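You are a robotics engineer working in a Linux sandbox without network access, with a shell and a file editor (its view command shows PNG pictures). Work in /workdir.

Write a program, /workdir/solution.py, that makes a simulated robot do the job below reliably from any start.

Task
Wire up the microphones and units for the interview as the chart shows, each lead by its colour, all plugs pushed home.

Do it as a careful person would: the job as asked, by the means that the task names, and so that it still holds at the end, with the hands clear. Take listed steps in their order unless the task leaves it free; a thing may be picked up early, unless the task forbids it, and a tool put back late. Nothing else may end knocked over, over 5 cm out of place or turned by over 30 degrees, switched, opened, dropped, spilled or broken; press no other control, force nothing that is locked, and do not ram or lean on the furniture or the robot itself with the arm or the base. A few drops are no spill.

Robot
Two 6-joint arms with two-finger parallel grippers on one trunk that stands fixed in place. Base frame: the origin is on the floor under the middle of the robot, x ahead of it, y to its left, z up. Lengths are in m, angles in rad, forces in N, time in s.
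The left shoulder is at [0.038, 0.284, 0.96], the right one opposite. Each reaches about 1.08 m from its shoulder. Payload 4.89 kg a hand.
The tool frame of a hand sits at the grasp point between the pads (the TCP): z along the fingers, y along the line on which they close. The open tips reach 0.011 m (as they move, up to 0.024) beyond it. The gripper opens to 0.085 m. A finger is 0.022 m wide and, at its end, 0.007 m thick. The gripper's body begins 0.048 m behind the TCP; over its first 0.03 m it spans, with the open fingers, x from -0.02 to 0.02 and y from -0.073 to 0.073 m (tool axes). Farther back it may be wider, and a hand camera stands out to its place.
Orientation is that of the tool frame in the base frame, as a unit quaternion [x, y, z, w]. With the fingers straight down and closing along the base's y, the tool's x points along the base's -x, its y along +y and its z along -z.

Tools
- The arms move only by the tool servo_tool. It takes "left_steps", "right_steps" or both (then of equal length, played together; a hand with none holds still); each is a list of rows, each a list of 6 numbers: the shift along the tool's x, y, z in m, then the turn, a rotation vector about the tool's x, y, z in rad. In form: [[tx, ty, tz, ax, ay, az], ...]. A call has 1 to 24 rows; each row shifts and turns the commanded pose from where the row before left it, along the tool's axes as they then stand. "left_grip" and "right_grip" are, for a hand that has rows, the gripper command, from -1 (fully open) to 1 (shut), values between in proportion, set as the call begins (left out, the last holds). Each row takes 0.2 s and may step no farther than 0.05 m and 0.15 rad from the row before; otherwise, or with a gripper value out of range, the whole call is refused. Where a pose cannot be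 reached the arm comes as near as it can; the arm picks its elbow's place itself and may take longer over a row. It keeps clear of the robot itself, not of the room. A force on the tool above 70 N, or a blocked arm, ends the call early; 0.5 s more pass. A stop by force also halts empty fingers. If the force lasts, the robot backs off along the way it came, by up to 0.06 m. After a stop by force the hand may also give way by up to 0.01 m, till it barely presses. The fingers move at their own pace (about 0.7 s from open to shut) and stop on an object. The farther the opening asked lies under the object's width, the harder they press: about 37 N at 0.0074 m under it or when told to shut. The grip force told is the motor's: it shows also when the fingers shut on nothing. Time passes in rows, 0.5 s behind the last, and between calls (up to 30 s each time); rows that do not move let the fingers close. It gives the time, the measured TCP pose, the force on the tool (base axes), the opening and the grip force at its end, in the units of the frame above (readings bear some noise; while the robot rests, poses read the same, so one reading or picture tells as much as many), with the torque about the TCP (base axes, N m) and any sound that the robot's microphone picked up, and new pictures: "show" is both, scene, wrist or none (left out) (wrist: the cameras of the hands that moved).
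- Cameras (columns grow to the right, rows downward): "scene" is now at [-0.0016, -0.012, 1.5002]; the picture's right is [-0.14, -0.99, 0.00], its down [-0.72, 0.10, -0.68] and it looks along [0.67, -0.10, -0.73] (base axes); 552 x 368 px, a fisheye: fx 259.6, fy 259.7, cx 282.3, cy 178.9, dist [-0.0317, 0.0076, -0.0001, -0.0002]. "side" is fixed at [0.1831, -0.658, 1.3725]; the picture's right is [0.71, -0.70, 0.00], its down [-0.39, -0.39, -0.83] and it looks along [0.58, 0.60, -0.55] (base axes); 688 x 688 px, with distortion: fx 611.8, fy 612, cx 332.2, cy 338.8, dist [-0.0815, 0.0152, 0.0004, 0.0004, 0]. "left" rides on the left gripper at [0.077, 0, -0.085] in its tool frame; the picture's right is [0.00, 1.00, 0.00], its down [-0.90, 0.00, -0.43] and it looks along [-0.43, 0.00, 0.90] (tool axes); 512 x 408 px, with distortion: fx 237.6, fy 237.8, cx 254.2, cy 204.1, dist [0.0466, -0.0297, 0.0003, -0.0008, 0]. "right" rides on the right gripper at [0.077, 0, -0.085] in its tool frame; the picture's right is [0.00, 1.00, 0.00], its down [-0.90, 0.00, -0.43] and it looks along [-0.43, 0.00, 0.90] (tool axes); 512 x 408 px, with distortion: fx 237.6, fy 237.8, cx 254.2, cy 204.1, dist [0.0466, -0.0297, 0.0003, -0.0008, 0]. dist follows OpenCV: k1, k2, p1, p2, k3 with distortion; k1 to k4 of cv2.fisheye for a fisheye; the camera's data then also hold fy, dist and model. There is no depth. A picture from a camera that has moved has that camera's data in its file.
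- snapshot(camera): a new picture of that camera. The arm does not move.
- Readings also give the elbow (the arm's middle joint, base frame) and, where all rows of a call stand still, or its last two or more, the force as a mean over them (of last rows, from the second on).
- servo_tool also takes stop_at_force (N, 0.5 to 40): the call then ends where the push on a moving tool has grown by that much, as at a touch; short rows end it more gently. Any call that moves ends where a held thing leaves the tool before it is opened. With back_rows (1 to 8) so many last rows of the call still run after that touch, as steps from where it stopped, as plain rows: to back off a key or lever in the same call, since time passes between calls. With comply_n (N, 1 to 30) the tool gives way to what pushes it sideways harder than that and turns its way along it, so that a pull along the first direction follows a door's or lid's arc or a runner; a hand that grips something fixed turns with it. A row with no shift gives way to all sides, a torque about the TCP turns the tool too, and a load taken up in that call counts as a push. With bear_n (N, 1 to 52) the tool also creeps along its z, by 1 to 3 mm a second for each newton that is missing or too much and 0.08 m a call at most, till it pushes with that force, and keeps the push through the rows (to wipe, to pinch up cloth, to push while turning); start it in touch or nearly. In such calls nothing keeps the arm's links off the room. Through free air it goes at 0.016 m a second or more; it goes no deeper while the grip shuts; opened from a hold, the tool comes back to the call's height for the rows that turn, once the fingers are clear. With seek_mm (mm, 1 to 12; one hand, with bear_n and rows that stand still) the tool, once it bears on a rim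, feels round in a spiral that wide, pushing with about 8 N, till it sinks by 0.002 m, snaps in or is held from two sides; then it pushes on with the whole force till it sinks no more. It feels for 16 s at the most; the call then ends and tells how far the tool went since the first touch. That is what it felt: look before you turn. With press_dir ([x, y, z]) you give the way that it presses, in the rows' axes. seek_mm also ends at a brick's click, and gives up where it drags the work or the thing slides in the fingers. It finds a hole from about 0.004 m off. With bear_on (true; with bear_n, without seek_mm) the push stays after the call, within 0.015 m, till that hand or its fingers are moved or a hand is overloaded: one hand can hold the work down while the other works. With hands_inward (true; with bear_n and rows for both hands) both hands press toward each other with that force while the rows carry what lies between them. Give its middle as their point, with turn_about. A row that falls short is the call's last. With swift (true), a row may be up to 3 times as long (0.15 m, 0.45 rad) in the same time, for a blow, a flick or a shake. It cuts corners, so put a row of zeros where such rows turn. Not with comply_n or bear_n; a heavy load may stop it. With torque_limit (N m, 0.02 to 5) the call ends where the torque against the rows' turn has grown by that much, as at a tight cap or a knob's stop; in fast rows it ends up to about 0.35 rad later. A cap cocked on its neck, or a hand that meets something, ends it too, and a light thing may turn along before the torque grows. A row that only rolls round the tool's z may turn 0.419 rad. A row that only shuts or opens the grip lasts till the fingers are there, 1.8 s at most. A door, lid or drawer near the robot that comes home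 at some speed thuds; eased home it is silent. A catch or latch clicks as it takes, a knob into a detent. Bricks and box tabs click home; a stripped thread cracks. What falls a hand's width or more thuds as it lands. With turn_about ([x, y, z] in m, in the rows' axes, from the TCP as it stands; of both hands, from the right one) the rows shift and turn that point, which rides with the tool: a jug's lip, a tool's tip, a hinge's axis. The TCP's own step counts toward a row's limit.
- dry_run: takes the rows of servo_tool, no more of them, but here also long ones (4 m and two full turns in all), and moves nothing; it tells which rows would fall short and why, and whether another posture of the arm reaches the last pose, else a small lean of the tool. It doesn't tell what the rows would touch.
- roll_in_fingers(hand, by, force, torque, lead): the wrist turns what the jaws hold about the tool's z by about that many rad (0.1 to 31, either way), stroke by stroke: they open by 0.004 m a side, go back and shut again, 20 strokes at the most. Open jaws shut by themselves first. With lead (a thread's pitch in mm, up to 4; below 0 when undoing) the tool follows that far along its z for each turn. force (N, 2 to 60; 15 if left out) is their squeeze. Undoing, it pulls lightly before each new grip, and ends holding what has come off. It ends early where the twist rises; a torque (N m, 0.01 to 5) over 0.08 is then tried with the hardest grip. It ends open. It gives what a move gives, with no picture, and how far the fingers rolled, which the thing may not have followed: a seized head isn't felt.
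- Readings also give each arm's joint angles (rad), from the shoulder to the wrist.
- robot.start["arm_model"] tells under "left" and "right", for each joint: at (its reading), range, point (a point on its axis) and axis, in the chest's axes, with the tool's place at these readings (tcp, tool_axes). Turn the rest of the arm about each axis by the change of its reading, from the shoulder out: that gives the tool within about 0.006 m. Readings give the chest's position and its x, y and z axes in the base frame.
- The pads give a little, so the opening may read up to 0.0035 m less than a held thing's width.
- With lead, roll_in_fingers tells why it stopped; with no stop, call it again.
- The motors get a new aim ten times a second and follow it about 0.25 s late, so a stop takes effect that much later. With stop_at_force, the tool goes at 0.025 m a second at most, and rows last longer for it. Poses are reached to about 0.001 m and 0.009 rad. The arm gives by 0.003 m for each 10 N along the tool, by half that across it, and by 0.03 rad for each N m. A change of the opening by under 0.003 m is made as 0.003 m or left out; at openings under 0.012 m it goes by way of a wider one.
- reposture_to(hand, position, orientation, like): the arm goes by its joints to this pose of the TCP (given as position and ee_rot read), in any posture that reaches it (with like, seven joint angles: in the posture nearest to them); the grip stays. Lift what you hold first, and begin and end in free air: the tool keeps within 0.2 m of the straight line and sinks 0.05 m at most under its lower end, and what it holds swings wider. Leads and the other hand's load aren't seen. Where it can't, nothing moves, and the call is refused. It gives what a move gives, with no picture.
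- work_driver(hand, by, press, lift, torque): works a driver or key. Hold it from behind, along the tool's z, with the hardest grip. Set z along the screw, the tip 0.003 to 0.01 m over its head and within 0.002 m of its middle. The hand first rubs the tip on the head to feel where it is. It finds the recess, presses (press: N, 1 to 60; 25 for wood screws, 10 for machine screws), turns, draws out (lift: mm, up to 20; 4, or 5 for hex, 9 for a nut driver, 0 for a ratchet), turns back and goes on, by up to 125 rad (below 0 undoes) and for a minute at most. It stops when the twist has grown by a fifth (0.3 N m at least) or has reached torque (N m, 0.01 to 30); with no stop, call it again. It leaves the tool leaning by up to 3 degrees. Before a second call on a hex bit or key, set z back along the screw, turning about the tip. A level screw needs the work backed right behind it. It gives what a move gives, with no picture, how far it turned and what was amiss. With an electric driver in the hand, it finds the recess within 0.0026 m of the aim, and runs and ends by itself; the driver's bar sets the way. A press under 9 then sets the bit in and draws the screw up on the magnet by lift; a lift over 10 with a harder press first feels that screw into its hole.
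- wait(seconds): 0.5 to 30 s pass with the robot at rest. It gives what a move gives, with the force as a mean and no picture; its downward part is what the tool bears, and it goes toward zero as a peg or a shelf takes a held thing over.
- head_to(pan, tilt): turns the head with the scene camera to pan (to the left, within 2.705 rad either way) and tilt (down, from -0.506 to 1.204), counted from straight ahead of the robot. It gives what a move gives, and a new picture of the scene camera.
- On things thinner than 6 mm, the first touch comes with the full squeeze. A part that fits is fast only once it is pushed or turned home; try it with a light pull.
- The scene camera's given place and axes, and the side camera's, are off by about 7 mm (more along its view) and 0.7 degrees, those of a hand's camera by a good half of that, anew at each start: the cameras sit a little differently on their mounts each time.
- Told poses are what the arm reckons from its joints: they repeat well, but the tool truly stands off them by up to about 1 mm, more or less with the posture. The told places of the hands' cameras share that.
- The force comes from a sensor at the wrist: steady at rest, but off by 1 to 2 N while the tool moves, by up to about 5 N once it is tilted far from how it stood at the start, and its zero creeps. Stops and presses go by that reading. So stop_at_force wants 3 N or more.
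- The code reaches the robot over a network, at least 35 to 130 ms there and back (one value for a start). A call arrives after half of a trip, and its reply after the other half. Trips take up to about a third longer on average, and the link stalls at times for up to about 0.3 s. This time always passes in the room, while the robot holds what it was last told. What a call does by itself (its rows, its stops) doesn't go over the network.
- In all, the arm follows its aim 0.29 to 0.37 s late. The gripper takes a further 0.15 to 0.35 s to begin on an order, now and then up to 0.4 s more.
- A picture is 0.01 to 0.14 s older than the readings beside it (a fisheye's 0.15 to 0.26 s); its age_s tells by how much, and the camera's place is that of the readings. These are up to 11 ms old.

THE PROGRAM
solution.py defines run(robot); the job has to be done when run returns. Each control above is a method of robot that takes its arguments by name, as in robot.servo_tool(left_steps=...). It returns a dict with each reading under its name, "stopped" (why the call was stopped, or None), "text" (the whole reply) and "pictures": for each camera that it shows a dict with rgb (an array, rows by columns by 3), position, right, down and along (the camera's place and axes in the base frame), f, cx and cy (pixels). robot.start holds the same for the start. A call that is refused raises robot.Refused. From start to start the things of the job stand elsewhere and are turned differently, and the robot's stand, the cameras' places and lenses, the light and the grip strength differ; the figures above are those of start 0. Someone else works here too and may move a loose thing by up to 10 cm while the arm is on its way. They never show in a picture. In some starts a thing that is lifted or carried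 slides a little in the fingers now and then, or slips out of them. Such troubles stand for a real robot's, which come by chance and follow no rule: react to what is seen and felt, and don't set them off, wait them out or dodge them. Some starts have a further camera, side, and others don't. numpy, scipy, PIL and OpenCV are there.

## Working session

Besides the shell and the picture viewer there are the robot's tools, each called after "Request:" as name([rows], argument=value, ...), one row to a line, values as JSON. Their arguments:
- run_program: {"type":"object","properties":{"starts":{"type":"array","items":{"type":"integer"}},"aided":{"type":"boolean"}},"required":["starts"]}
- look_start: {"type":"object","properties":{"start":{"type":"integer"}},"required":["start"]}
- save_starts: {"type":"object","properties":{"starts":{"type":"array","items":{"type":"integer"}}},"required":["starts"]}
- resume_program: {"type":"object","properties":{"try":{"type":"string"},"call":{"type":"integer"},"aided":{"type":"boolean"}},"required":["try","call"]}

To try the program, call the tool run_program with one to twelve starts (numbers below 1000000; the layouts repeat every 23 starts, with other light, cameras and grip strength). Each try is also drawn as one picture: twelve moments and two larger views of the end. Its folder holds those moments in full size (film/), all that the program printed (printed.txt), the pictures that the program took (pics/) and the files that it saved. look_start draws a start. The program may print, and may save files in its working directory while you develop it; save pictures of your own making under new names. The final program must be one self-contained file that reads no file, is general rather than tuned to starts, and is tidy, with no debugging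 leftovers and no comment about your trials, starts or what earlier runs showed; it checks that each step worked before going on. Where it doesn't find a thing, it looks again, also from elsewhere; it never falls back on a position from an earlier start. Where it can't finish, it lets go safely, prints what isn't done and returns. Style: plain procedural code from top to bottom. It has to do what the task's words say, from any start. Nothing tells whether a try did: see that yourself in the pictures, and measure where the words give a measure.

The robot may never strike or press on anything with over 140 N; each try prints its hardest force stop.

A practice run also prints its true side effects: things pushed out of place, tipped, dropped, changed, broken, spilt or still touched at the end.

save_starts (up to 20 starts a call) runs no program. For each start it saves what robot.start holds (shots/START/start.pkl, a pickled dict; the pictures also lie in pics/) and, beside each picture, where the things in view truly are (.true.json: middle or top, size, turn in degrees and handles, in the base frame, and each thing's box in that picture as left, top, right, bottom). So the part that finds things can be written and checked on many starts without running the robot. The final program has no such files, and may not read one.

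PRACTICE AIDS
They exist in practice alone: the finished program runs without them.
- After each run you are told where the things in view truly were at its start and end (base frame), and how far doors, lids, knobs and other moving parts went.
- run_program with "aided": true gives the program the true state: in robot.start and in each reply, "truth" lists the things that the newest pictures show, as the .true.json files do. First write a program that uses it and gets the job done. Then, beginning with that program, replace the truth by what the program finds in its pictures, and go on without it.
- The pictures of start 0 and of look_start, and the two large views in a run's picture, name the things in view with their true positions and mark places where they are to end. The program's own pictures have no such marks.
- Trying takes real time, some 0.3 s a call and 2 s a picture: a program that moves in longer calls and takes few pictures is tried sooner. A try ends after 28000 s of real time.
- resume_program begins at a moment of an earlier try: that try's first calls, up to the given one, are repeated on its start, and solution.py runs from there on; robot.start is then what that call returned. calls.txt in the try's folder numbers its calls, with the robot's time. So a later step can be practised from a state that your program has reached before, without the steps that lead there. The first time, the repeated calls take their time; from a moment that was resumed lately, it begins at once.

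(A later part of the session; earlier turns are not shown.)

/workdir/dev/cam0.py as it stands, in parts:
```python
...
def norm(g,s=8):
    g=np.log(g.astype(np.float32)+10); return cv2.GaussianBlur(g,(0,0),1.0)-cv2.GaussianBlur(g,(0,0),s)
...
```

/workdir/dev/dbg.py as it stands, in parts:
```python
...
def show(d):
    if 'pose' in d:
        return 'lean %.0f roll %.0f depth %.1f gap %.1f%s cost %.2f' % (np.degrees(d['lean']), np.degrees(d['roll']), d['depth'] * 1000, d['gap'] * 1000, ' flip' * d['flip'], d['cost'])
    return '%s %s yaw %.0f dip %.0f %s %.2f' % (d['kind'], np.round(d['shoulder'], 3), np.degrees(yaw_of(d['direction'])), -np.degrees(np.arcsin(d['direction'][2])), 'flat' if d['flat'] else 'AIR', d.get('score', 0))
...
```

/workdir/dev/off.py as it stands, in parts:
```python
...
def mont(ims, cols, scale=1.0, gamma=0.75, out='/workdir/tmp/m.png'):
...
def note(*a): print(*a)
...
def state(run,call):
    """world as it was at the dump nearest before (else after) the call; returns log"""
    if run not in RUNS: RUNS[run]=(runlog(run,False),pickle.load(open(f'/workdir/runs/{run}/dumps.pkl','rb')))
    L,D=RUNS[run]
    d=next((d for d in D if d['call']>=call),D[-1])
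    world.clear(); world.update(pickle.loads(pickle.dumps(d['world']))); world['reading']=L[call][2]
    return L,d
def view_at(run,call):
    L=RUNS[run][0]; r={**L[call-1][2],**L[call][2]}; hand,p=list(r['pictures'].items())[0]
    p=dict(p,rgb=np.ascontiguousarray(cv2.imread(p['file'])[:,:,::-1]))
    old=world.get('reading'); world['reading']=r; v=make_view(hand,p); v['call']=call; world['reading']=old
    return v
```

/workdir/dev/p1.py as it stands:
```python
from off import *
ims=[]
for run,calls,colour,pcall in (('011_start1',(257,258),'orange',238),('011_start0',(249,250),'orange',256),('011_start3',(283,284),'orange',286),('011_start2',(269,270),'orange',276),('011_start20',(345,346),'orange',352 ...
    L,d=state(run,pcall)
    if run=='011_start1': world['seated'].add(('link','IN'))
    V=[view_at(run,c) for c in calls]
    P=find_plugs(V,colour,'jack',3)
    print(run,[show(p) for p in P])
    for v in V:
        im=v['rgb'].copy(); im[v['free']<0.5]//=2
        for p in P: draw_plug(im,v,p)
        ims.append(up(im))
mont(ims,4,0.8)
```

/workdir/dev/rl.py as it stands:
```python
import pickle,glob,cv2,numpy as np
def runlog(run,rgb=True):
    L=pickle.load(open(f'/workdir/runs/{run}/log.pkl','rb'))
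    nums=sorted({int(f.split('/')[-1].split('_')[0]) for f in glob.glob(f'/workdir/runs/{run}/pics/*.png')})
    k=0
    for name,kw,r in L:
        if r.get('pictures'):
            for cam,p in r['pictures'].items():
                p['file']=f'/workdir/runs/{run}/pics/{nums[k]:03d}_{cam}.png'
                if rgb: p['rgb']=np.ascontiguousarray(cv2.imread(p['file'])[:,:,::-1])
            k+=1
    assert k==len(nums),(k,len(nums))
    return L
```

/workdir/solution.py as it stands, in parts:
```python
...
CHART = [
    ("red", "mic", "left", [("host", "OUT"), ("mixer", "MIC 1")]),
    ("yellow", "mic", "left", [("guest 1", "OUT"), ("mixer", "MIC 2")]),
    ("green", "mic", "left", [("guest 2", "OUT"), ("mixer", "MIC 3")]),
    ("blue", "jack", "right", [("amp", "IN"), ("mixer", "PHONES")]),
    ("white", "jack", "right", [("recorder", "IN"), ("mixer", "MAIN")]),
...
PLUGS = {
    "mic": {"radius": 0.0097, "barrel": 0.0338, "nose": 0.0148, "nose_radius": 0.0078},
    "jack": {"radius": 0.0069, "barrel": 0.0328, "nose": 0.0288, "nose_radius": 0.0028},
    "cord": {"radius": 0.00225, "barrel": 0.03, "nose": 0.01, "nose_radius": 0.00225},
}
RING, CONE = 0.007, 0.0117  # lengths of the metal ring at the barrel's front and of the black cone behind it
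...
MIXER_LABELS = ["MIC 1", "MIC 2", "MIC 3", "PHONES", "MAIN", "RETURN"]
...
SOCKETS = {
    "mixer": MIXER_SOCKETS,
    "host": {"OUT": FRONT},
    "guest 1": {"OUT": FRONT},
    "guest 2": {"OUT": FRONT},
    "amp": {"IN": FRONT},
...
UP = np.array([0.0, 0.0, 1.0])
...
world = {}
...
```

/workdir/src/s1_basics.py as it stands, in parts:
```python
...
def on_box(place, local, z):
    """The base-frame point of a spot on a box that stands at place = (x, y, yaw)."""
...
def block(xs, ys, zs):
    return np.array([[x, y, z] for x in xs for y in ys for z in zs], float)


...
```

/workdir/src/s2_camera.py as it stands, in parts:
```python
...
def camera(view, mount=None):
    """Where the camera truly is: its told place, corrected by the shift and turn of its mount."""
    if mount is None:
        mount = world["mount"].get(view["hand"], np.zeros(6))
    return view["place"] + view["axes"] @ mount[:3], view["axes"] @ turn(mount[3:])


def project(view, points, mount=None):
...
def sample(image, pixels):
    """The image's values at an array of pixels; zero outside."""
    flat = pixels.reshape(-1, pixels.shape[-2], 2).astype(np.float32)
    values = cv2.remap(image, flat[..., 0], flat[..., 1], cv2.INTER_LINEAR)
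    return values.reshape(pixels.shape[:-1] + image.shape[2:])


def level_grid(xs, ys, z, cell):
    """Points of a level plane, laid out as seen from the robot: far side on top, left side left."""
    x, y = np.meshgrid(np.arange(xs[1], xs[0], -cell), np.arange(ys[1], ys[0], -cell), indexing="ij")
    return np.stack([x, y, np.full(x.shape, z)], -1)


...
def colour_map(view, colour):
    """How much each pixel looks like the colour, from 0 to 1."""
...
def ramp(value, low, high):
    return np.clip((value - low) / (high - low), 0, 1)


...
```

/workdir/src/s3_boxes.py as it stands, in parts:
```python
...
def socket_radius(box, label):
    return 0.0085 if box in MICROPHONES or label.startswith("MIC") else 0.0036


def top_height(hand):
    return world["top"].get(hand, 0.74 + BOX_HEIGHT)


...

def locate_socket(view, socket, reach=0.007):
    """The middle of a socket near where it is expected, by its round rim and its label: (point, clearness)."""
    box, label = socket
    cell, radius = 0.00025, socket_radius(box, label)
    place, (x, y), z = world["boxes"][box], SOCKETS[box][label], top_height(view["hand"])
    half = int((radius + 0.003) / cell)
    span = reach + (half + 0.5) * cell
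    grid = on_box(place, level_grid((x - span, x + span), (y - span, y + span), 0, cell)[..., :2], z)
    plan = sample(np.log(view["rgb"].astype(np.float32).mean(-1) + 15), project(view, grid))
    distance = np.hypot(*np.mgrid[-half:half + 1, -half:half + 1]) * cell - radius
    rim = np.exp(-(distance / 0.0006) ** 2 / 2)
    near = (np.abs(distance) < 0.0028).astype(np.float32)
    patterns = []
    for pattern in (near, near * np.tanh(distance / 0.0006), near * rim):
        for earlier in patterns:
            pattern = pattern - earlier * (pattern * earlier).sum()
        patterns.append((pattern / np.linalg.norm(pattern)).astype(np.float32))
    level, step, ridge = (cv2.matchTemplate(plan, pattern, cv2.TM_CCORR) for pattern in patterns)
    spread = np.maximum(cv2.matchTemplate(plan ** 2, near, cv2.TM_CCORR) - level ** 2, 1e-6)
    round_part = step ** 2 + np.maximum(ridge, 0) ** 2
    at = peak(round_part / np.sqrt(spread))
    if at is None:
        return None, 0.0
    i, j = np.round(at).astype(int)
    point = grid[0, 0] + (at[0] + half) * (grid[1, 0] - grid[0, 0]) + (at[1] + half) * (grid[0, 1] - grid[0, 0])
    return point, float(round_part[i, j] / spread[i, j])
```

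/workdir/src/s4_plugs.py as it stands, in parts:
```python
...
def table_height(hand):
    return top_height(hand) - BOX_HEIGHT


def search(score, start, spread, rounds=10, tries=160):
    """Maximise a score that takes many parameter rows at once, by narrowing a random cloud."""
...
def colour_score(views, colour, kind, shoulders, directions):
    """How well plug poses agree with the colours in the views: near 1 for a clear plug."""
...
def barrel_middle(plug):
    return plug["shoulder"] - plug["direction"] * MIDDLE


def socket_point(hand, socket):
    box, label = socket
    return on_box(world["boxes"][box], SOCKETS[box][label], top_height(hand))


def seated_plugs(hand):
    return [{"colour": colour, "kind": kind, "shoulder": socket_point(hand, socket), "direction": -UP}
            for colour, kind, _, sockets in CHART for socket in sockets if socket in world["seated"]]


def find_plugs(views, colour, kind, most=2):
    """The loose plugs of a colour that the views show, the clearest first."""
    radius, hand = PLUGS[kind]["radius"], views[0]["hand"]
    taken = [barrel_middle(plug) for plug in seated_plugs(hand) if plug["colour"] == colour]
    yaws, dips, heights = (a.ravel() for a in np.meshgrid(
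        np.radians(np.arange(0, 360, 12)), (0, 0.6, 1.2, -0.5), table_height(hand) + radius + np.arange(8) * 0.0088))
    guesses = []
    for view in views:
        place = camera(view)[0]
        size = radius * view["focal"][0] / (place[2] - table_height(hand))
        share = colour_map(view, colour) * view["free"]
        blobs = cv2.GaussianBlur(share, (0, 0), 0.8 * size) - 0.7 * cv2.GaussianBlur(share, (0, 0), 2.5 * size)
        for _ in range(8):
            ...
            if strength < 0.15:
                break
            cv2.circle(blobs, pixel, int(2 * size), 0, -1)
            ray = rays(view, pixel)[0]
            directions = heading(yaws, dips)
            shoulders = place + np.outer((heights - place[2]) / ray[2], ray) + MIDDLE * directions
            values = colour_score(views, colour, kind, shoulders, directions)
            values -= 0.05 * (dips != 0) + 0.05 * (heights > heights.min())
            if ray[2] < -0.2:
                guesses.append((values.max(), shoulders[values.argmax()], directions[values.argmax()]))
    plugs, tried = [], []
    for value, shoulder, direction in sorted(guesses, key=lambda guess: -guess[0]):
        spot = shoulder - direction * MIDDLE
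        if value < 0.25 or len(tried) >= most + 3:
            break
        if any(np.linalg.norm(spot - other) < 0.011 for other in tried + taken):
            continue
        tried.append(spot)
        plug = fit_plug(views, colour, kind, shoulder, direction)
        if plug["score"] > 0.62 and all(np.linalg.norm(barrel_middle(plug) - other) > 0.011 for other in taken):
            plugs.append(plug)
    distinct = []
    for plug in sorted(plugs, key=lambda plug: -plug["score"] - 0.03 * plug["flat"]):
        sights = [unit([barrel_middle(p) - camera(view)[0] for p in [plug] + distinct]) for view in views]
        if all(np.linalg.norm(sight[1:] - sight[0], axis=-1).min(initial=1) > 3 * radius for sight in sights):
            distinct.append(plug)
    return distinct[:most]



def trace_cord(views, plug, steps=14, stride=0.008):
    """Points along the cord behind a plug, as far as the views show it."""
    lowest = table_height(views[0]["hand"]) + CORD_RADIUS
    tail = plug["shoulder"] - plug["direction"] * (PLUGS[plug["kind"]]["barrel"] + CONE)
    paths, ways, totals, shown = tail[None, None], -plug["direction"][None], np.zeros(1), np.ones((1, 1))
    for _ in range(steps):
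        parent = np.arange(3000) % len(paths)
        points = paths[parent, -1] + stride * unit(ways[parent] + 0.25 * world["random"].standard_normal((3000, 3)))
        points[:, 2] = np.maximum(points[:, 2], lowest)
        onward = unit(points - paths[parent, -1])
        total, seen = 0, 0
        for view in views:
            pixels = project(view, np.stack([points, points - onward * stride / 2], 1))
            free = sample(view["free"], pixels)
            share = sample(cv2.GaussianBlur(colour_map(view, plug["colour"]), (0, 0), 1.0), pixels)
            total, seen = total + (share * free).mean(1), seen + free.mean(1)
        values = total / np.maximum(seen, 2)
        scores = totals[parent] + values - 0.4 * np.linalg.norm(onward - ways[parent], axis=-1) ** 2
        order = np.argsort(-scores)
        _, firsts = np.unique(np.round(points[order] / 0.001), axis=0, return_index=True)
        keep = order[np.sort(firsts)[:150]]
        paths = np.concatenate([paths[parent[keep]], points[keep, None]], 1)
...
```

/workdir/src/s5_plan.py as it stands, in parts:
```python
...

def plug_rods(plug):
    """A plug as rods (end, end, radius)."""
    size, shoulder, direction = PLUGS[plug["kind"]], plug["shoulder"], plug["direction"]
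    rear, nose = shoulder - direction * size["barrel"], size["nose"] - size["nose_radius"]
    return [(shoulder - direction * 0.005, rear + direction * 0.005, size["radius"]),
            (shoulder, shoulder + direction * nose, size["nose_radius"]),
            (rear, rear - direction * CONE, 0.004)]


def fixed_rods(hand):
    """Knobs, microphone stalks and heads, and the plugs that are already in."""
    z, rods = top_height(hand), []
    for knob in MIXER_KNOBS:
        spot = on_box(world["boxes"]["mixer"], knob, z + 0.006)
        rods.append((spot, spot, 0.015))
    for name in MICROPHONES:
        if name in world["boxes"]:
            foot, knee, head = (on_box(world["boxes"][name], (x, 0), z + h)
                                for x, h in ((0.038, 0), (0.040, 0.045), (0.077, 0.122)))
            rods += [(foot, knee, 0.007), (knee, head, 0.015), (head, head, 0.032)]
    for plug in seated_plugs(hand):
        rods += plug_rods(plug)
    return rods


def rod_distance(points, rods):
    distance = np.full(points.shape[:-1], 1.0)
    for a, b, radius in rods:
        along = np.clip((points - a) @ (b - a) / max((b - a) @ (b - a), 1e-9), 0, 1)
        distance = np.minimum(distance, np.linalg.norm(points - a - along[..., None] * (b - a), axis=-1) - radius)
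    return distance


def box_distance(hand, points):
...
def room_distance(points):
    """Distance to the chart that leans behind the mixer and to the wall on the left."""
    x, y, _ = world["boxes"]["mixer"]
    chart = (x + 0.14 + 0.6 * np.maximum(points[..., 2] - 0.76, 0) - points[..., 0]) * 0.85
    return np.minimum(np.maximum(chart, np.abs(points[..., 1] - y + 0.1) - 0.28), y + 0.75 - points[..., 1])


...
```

View /workdir/tmp/m.png

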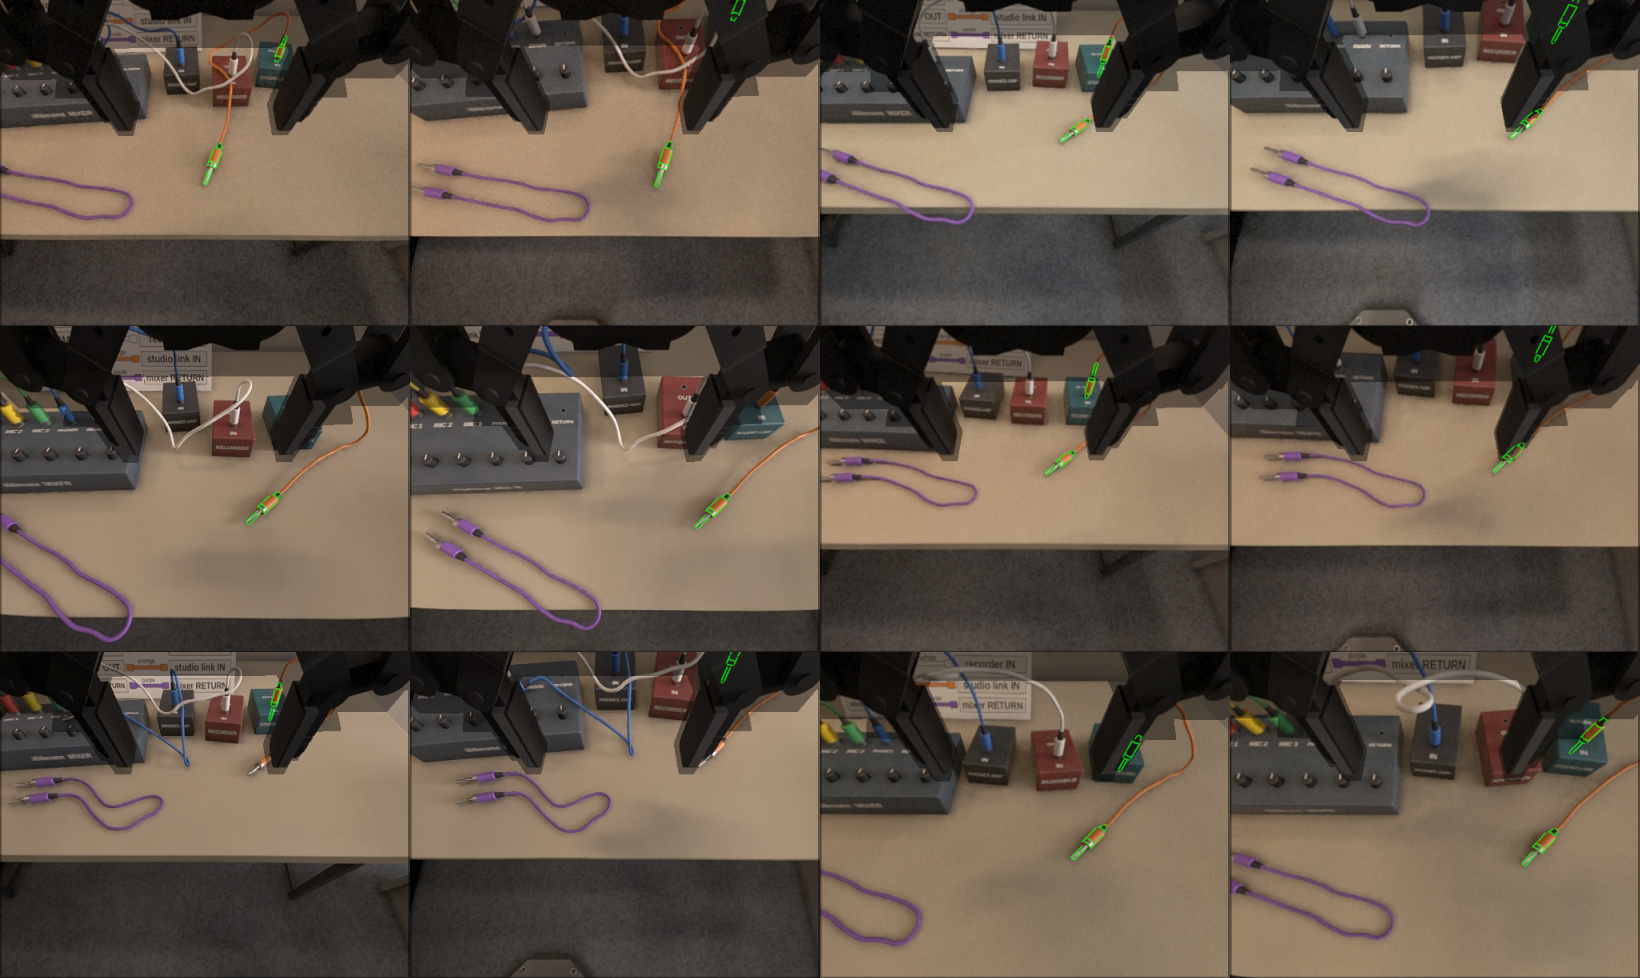

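```bash
cd /workdir && cat > dev/m2.py <<'EOF'
from off import *
import re
for s in (0,1,2,3,5,7,8,9,14,16,20,22):
    run=f'011_start{s}'
    N=open(f'/workdir/runs/{run}/notes.txt').read()
    for c,hand in re.findall(r'\[(\d+) \d+s\] calibration (\w+)',N):
        c=int(c); L,d=state(run,c)
        calls=[i for i in range(c+1) if L[i][2].get('pictures')][-5:]
        V=[view_at(run,k) for k in calls]
        x,y,yaw=world['boxes']['mixer']; out=[]
        for sh in (-0.044,0,0.044):
            world['boxes']['mixer']=(*on_box((x,y,yaw),(0,sh),0)[:2],yaw)
            out.append([round(locate_socket(V[0],('mixer',l))[1],2) for l in MIXER_LABELS])
        print(s,hand,[round(sum(o),2) for o in out],out[1])
EOF
python3 dev/m2.py
```

```text
0 left [3.53, 5.1, 3.64] [0.83, 0.86, 0.88, 0.84, 0.84, 0.85]
0 right [2.3, 2.97, 2.55] [0.0, 0.32, 0.0, 0.88, 0.88, 0.89]
1 left [2.94, 4.54, 3.9] [0.75, 0.96, 0.96, 0.94, 0.93, 0.0]
1 right [1.46, 2.56, 2.94] [0.29, 0.32, 0.15, 0.91, 0.89, 0.0]
2 left [4.08, 5.72, 4.05] [0.91, 0.97, 0.97, 0.96, 0.95, 0.96]
2 right [2.03, 2.83, 2.5] [0.0, 0.26, 0.0, 0.88, 0.86, 0.83]
3 left [3.61, 5.42, 4.02] [0.96, 0.96, 0.97, 0.94, 0.95, 0.64]
3 right [2.4, 3.26, 2.54] [0.0, 0.33, 0.11, 0.95, 0.94, 0.93]
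5 left [3.79, 5.55, 4.03] [0.93, 0.94, 0.94, 0.92, 0.91, 0.91]
5 right [2.27, 3.38, 2.76] [0.27, 0.34, 0.16, 0.92, 0.92, 0.77]
7 left [3.8, 5.41, 3.81] [0.92, 0.92, 0.92, 0.89, 0.87, 0.89]
7 right [2.64, 3.62, 2.98] [0.25, 0.32, 0.24, 0.94, 0.94, 0.93]
8 left [3.45, 5.11, 3.68] [0.84, 0.88, 0.87, 0.82, 0.84, 0.86]
8 right [2.24, 3.07, 2.62] [0.0, 0.3, 0.0, 0.93, 0.92, 0.92]
9 left [4.02, 5.78, 4.13] [0.96, 0.97, 0.97, 0.96, 0.96, 0.96]
9 right [2.41, 3.38, 2.85] [0.11, 0.29, 0.16, 0.95, 0.93, 0.94]
14 left [2.2, 3.77, 3.25] [0.89, 0.84, 0.77, 0.68, 0.59, 0.0]
14 right [2.44, 3.29, 2.64] [0.22, 0.33, 0.15, 0.87, 0.87, 0.85]
16 left [3.49, 5.07, 3.67] [0.84, 0.87, 0.87, 0.84, 0.82, 0.83]
16 right [2.34, 3.33, 2.69] [0.21, 0.36, 0.2, 0.85, 0.86, 0.85]
20 left [4.01, 5.67, 4.19] [0.94, 0.96, 0.96, 0.94, 0.94, 0.93]
20 right [2.96, 2.17, 1.63] [0.0, 0.0, 0.0, 0.29, 0.95, 0.93]
22 left [3.84, 5.51, 4.06] [0.97, 0.96, 0.94, 0.89, 0.87, 0.88]
22 right [2.19, 2.93, 2.46] [0.0, 0.29, 0.11, 0.86, 0.83, 0.84]
```

```bash
cd /workdir && cat > dev/ed.py <<'EOF'
def sub(f,a,b):
    f='/workdir/src/'+[x for x in __import__('os').listdir('/workdir/src') if x.startswith(f)][0]
    s=open(f).read(); assert s.count(a)==1,(f,a,s.count(a)); open(f,'w').write(s.replace(a,b))
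def func(f,name,new):
    """replace a whole top-level function"""
    import re
    f='/workdir/src/'+[x for x in __import__('os').listdir('/workdir/src') if x.startswith(f)][0]
    s=open(f).read(); m=re.search(r'^def %s\(.*?(?=^\S|\Z)'%name,s,re.S|re.M); assert m,name
    m=re.search(r'^def %s\(.*?\n(?=\n*(?:def |# -|[A-Z_]+ = |\Z))'%name,s,re.S|re.M)
    open(f,'w').write(s[:m.start()]+new.strip('\n')+'\n'*bool(new.strip())+s[m.end():])
EOF
python3 - <<'EOF'
import sys; sys.path.insert(0,'dev')
from ed import *
sub('s3','''def locate_socket(view, socket, reach=0.007):
    """The middle of a socket near where it is expected, by its round rim and its label: (point, clearness)."""
    box, label = socket
    cell, radius = 0.00025, socket_radius(box, label)
    place, (x, y), z = world["boxes"][box], SOCKETS[box][label], top_height(view["hand"])
''','''def locate_socket(view, socket, place):
    """The middle of a socket on a box that stands near the place, by its round rim: (point, clearness)."""
    box, label = socket
    cell, reach, radius = 0.00025, 0.007, socket_radius(box, label)
    (x, y), z = SOCKETS[box][label], top_height(view["hand"])
''')
open('src/s3_boxes.py','a').write('''

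def align_sockets(views, place):
    """Of the mixer's place and those one socket to either side, the one at which most sockets show."""
    places = [(*on_box(place, (0, shift), 0)[:2], place[2]) for shift in (0, -0.044, 0.044)]
    return max(places, key=lambda there: sum(locate_socket(view, ("mixer", label), there)[1]
                                             for view in views for label in MIXER_LABELS))
''')
# plug_rods moves up into the plug section
func('s5','plug_rods','')
sub('s4','''def find_plugs(views, colour, kind, most=2):
    """The loose plugs of a colour that the views show, the clearest first."""
    radius, hand = PLUGS[kind]["radius"], views[0]["hand"]
    taken = [barrel_middle(plug) for plug in seated_plugs(hand) if plug["colour"] == colour]
''','''def plug_rods(plug):
    """A plug as rods (end, end, radius)."""
    size, shoulder, direction = PLUGS[plug["kind"]], plug["shoulder"], plug["direction"]
    rear, nose = shoulder - direction * size["barrel"], size["nose"] - size["nose_radius"]
    return [(shoulder - direction * 0.005, rear + direction * 0.005, size["radius"]),
            (shoulder, shoulder + direction * nose, size["nose_radius"]),
            (rear, rear - direction * CONE, min(size["radius"], 0.004))]


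def without(view, rods, margin):
    """The view with the pixels of these rods counted as hidden."""
    place, axes = camera(view)
    free = view["free"].copy()
    for a, b, radius in rods:
        depth = ((a + b) / 2 - place) @ axes[:, 2]
        if depth > 0.03:
            ends = np.round(project(view, [a, b])).astype(int).tolist()
            cv2.line(free, *ends, 0, int(2 * (radius + margin) * view["focal"][0] / depth) + 1)
    return {**view, "free": free}


def times_seen(views, point):
    return sum(sample(view["free"], project(view, point[None]))[0] > 0.5 for view in views)


def find_plugs(views, colour, kind, most=2):
    """The loose plugs of a colour that the views show, the clearest first."""
    radius, hand = PLUGS[kind]["radius"], views[0]["hand"]
    for view in views:
        colour_map(view, colour), colour_map(view, "black")
    seated = [rod for plug in seated_plugs(hand) if plug["colour"] == colour for rod in plug_rods(plug)]
    views = [without(view, seated, 0.005) for view in views]
''')
sub('s4','''            if ray[2] < -0.2:
''','''            values -= room_distance(shoulders) < 0
            if ray[2] < -0.2:
''')
sub('s4','''for other in tried + taken):''','''for other in tried):''')
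sub('s4','''        if plug["score"] > 0.62 and all(np.linalg.norm(barrel_middle(plug) - other) > 0.011 for other in taken):
            plugs.append(plug)
''','''        if plug["score"] > 0.6 and times_seen(views, barrel_middle(plug)) + plug["flat"] >= 2:
            plugs.append(plug)
''')
sub('s4','''    return distinct[:most]



def trace_cord(views, plug, steps=14, stride=0.008):''','''    return distinct[:most]


def stands_in(views, colour, kind, socket):
    """Whether any of the views shows a plug of the colour standing upright in the socket."""
    point = socket_point(views[0]["hand"], socket)
    shoulders = point + block(*[np.linspace(-0.004, 0.004, 9)] * 2, (-0.001, 0.001))
    scores = [colour_score([view], colour, kind, shoulders, np.tile(-UP, (len(shoulders), 1))).max() for view in views]
    note("stands in", socket, np.round(scores, 2))  # DEV
    return max(scores) > 0.45


def clutter(views, points):
    """How surely a lead lies at each of the points, from 0 to 1: it must show there in nearly every view."""
    colours = [colour for colour, _, hand, _ in CHART if hand == views[0]["hand"] or colour == "purple"]
    total, seen = 0, 0
    for view in views:
        pixels = project(view, points)
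        free = sample(view["free"], pixels)[..., None]
        shares = [sample(cv2.dilate(colour_map(view, colour), np.ones((2, 2))), pixels) for colour in colours]
        total, seen = total + free * np.stack(shares, -1), seen + free
    return ramp((total / np.maximum(seen, 2)).max(-1), 0.5, 0.8)


def trace_cord(views, plug, steps=22, stride=0.008):''')
EOF
cat > dev/cl.py <<'EOF'
from off import *
ims=[]
for a in sys.argv[1:]:
    r,c=a.split(':'); run=r.replace('_','_start'); L,d=state(run,int(c))
    V=[view_at(run,k) for k in d['views']]; p=d['plug']; m=barrel_middle(p); hand=d['hand']
    for v in V: [colour_map(v,c[0]) for c in CHART]
    W=[without(v,plug_rods(p),0.0012) for v in V]
    g=level_grid((m[0]-.06,m[0]+.06),(m[1]-.06,m[1]+.06),table_height(hand)+0.00225,0.0005)
    ims.append(sample(V[-1]['rgb'],project(V[-1],g)))
    ims.append(np.dstack([clutter(W,g+h*UP) for h in (0,0.005,0.012)]))
mont(ims,6,1.0)
EOF
python3 dev/p1.py; python3 dev/cl.py 011_22:215 011_22:280 011_22:383 011_16:200 011_1:200 011_7:200 011_8:192 011_2:320 011_20:170 011_14:200 011_0:30 011_0:80
```

```text
011_start1 ['jack [ 0.693 -0.256  0.748] yaw 161 dip 6 AIR 1.01']
011_start0 ['jack [ 0.729 -0.358  0.748] yaw 132 dip -0 flat 0.75']
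011_start3 ['jack [ 0.726 -0.32   0.748] yaw 132 dip -0 flat 0.89']
011_start2 ['jack [ 0.733 -0.389  0.748] yaw 133 dip -0 flat 0.63']
011_start20 ['jack [ 0.766 -0.444  0.748] yaw 137 dip -0 flat 0.60']
011_start14 ['jack [ 0.76  -0.424  0.75 ] yaw 134 dip -0 flat 0.89']
```

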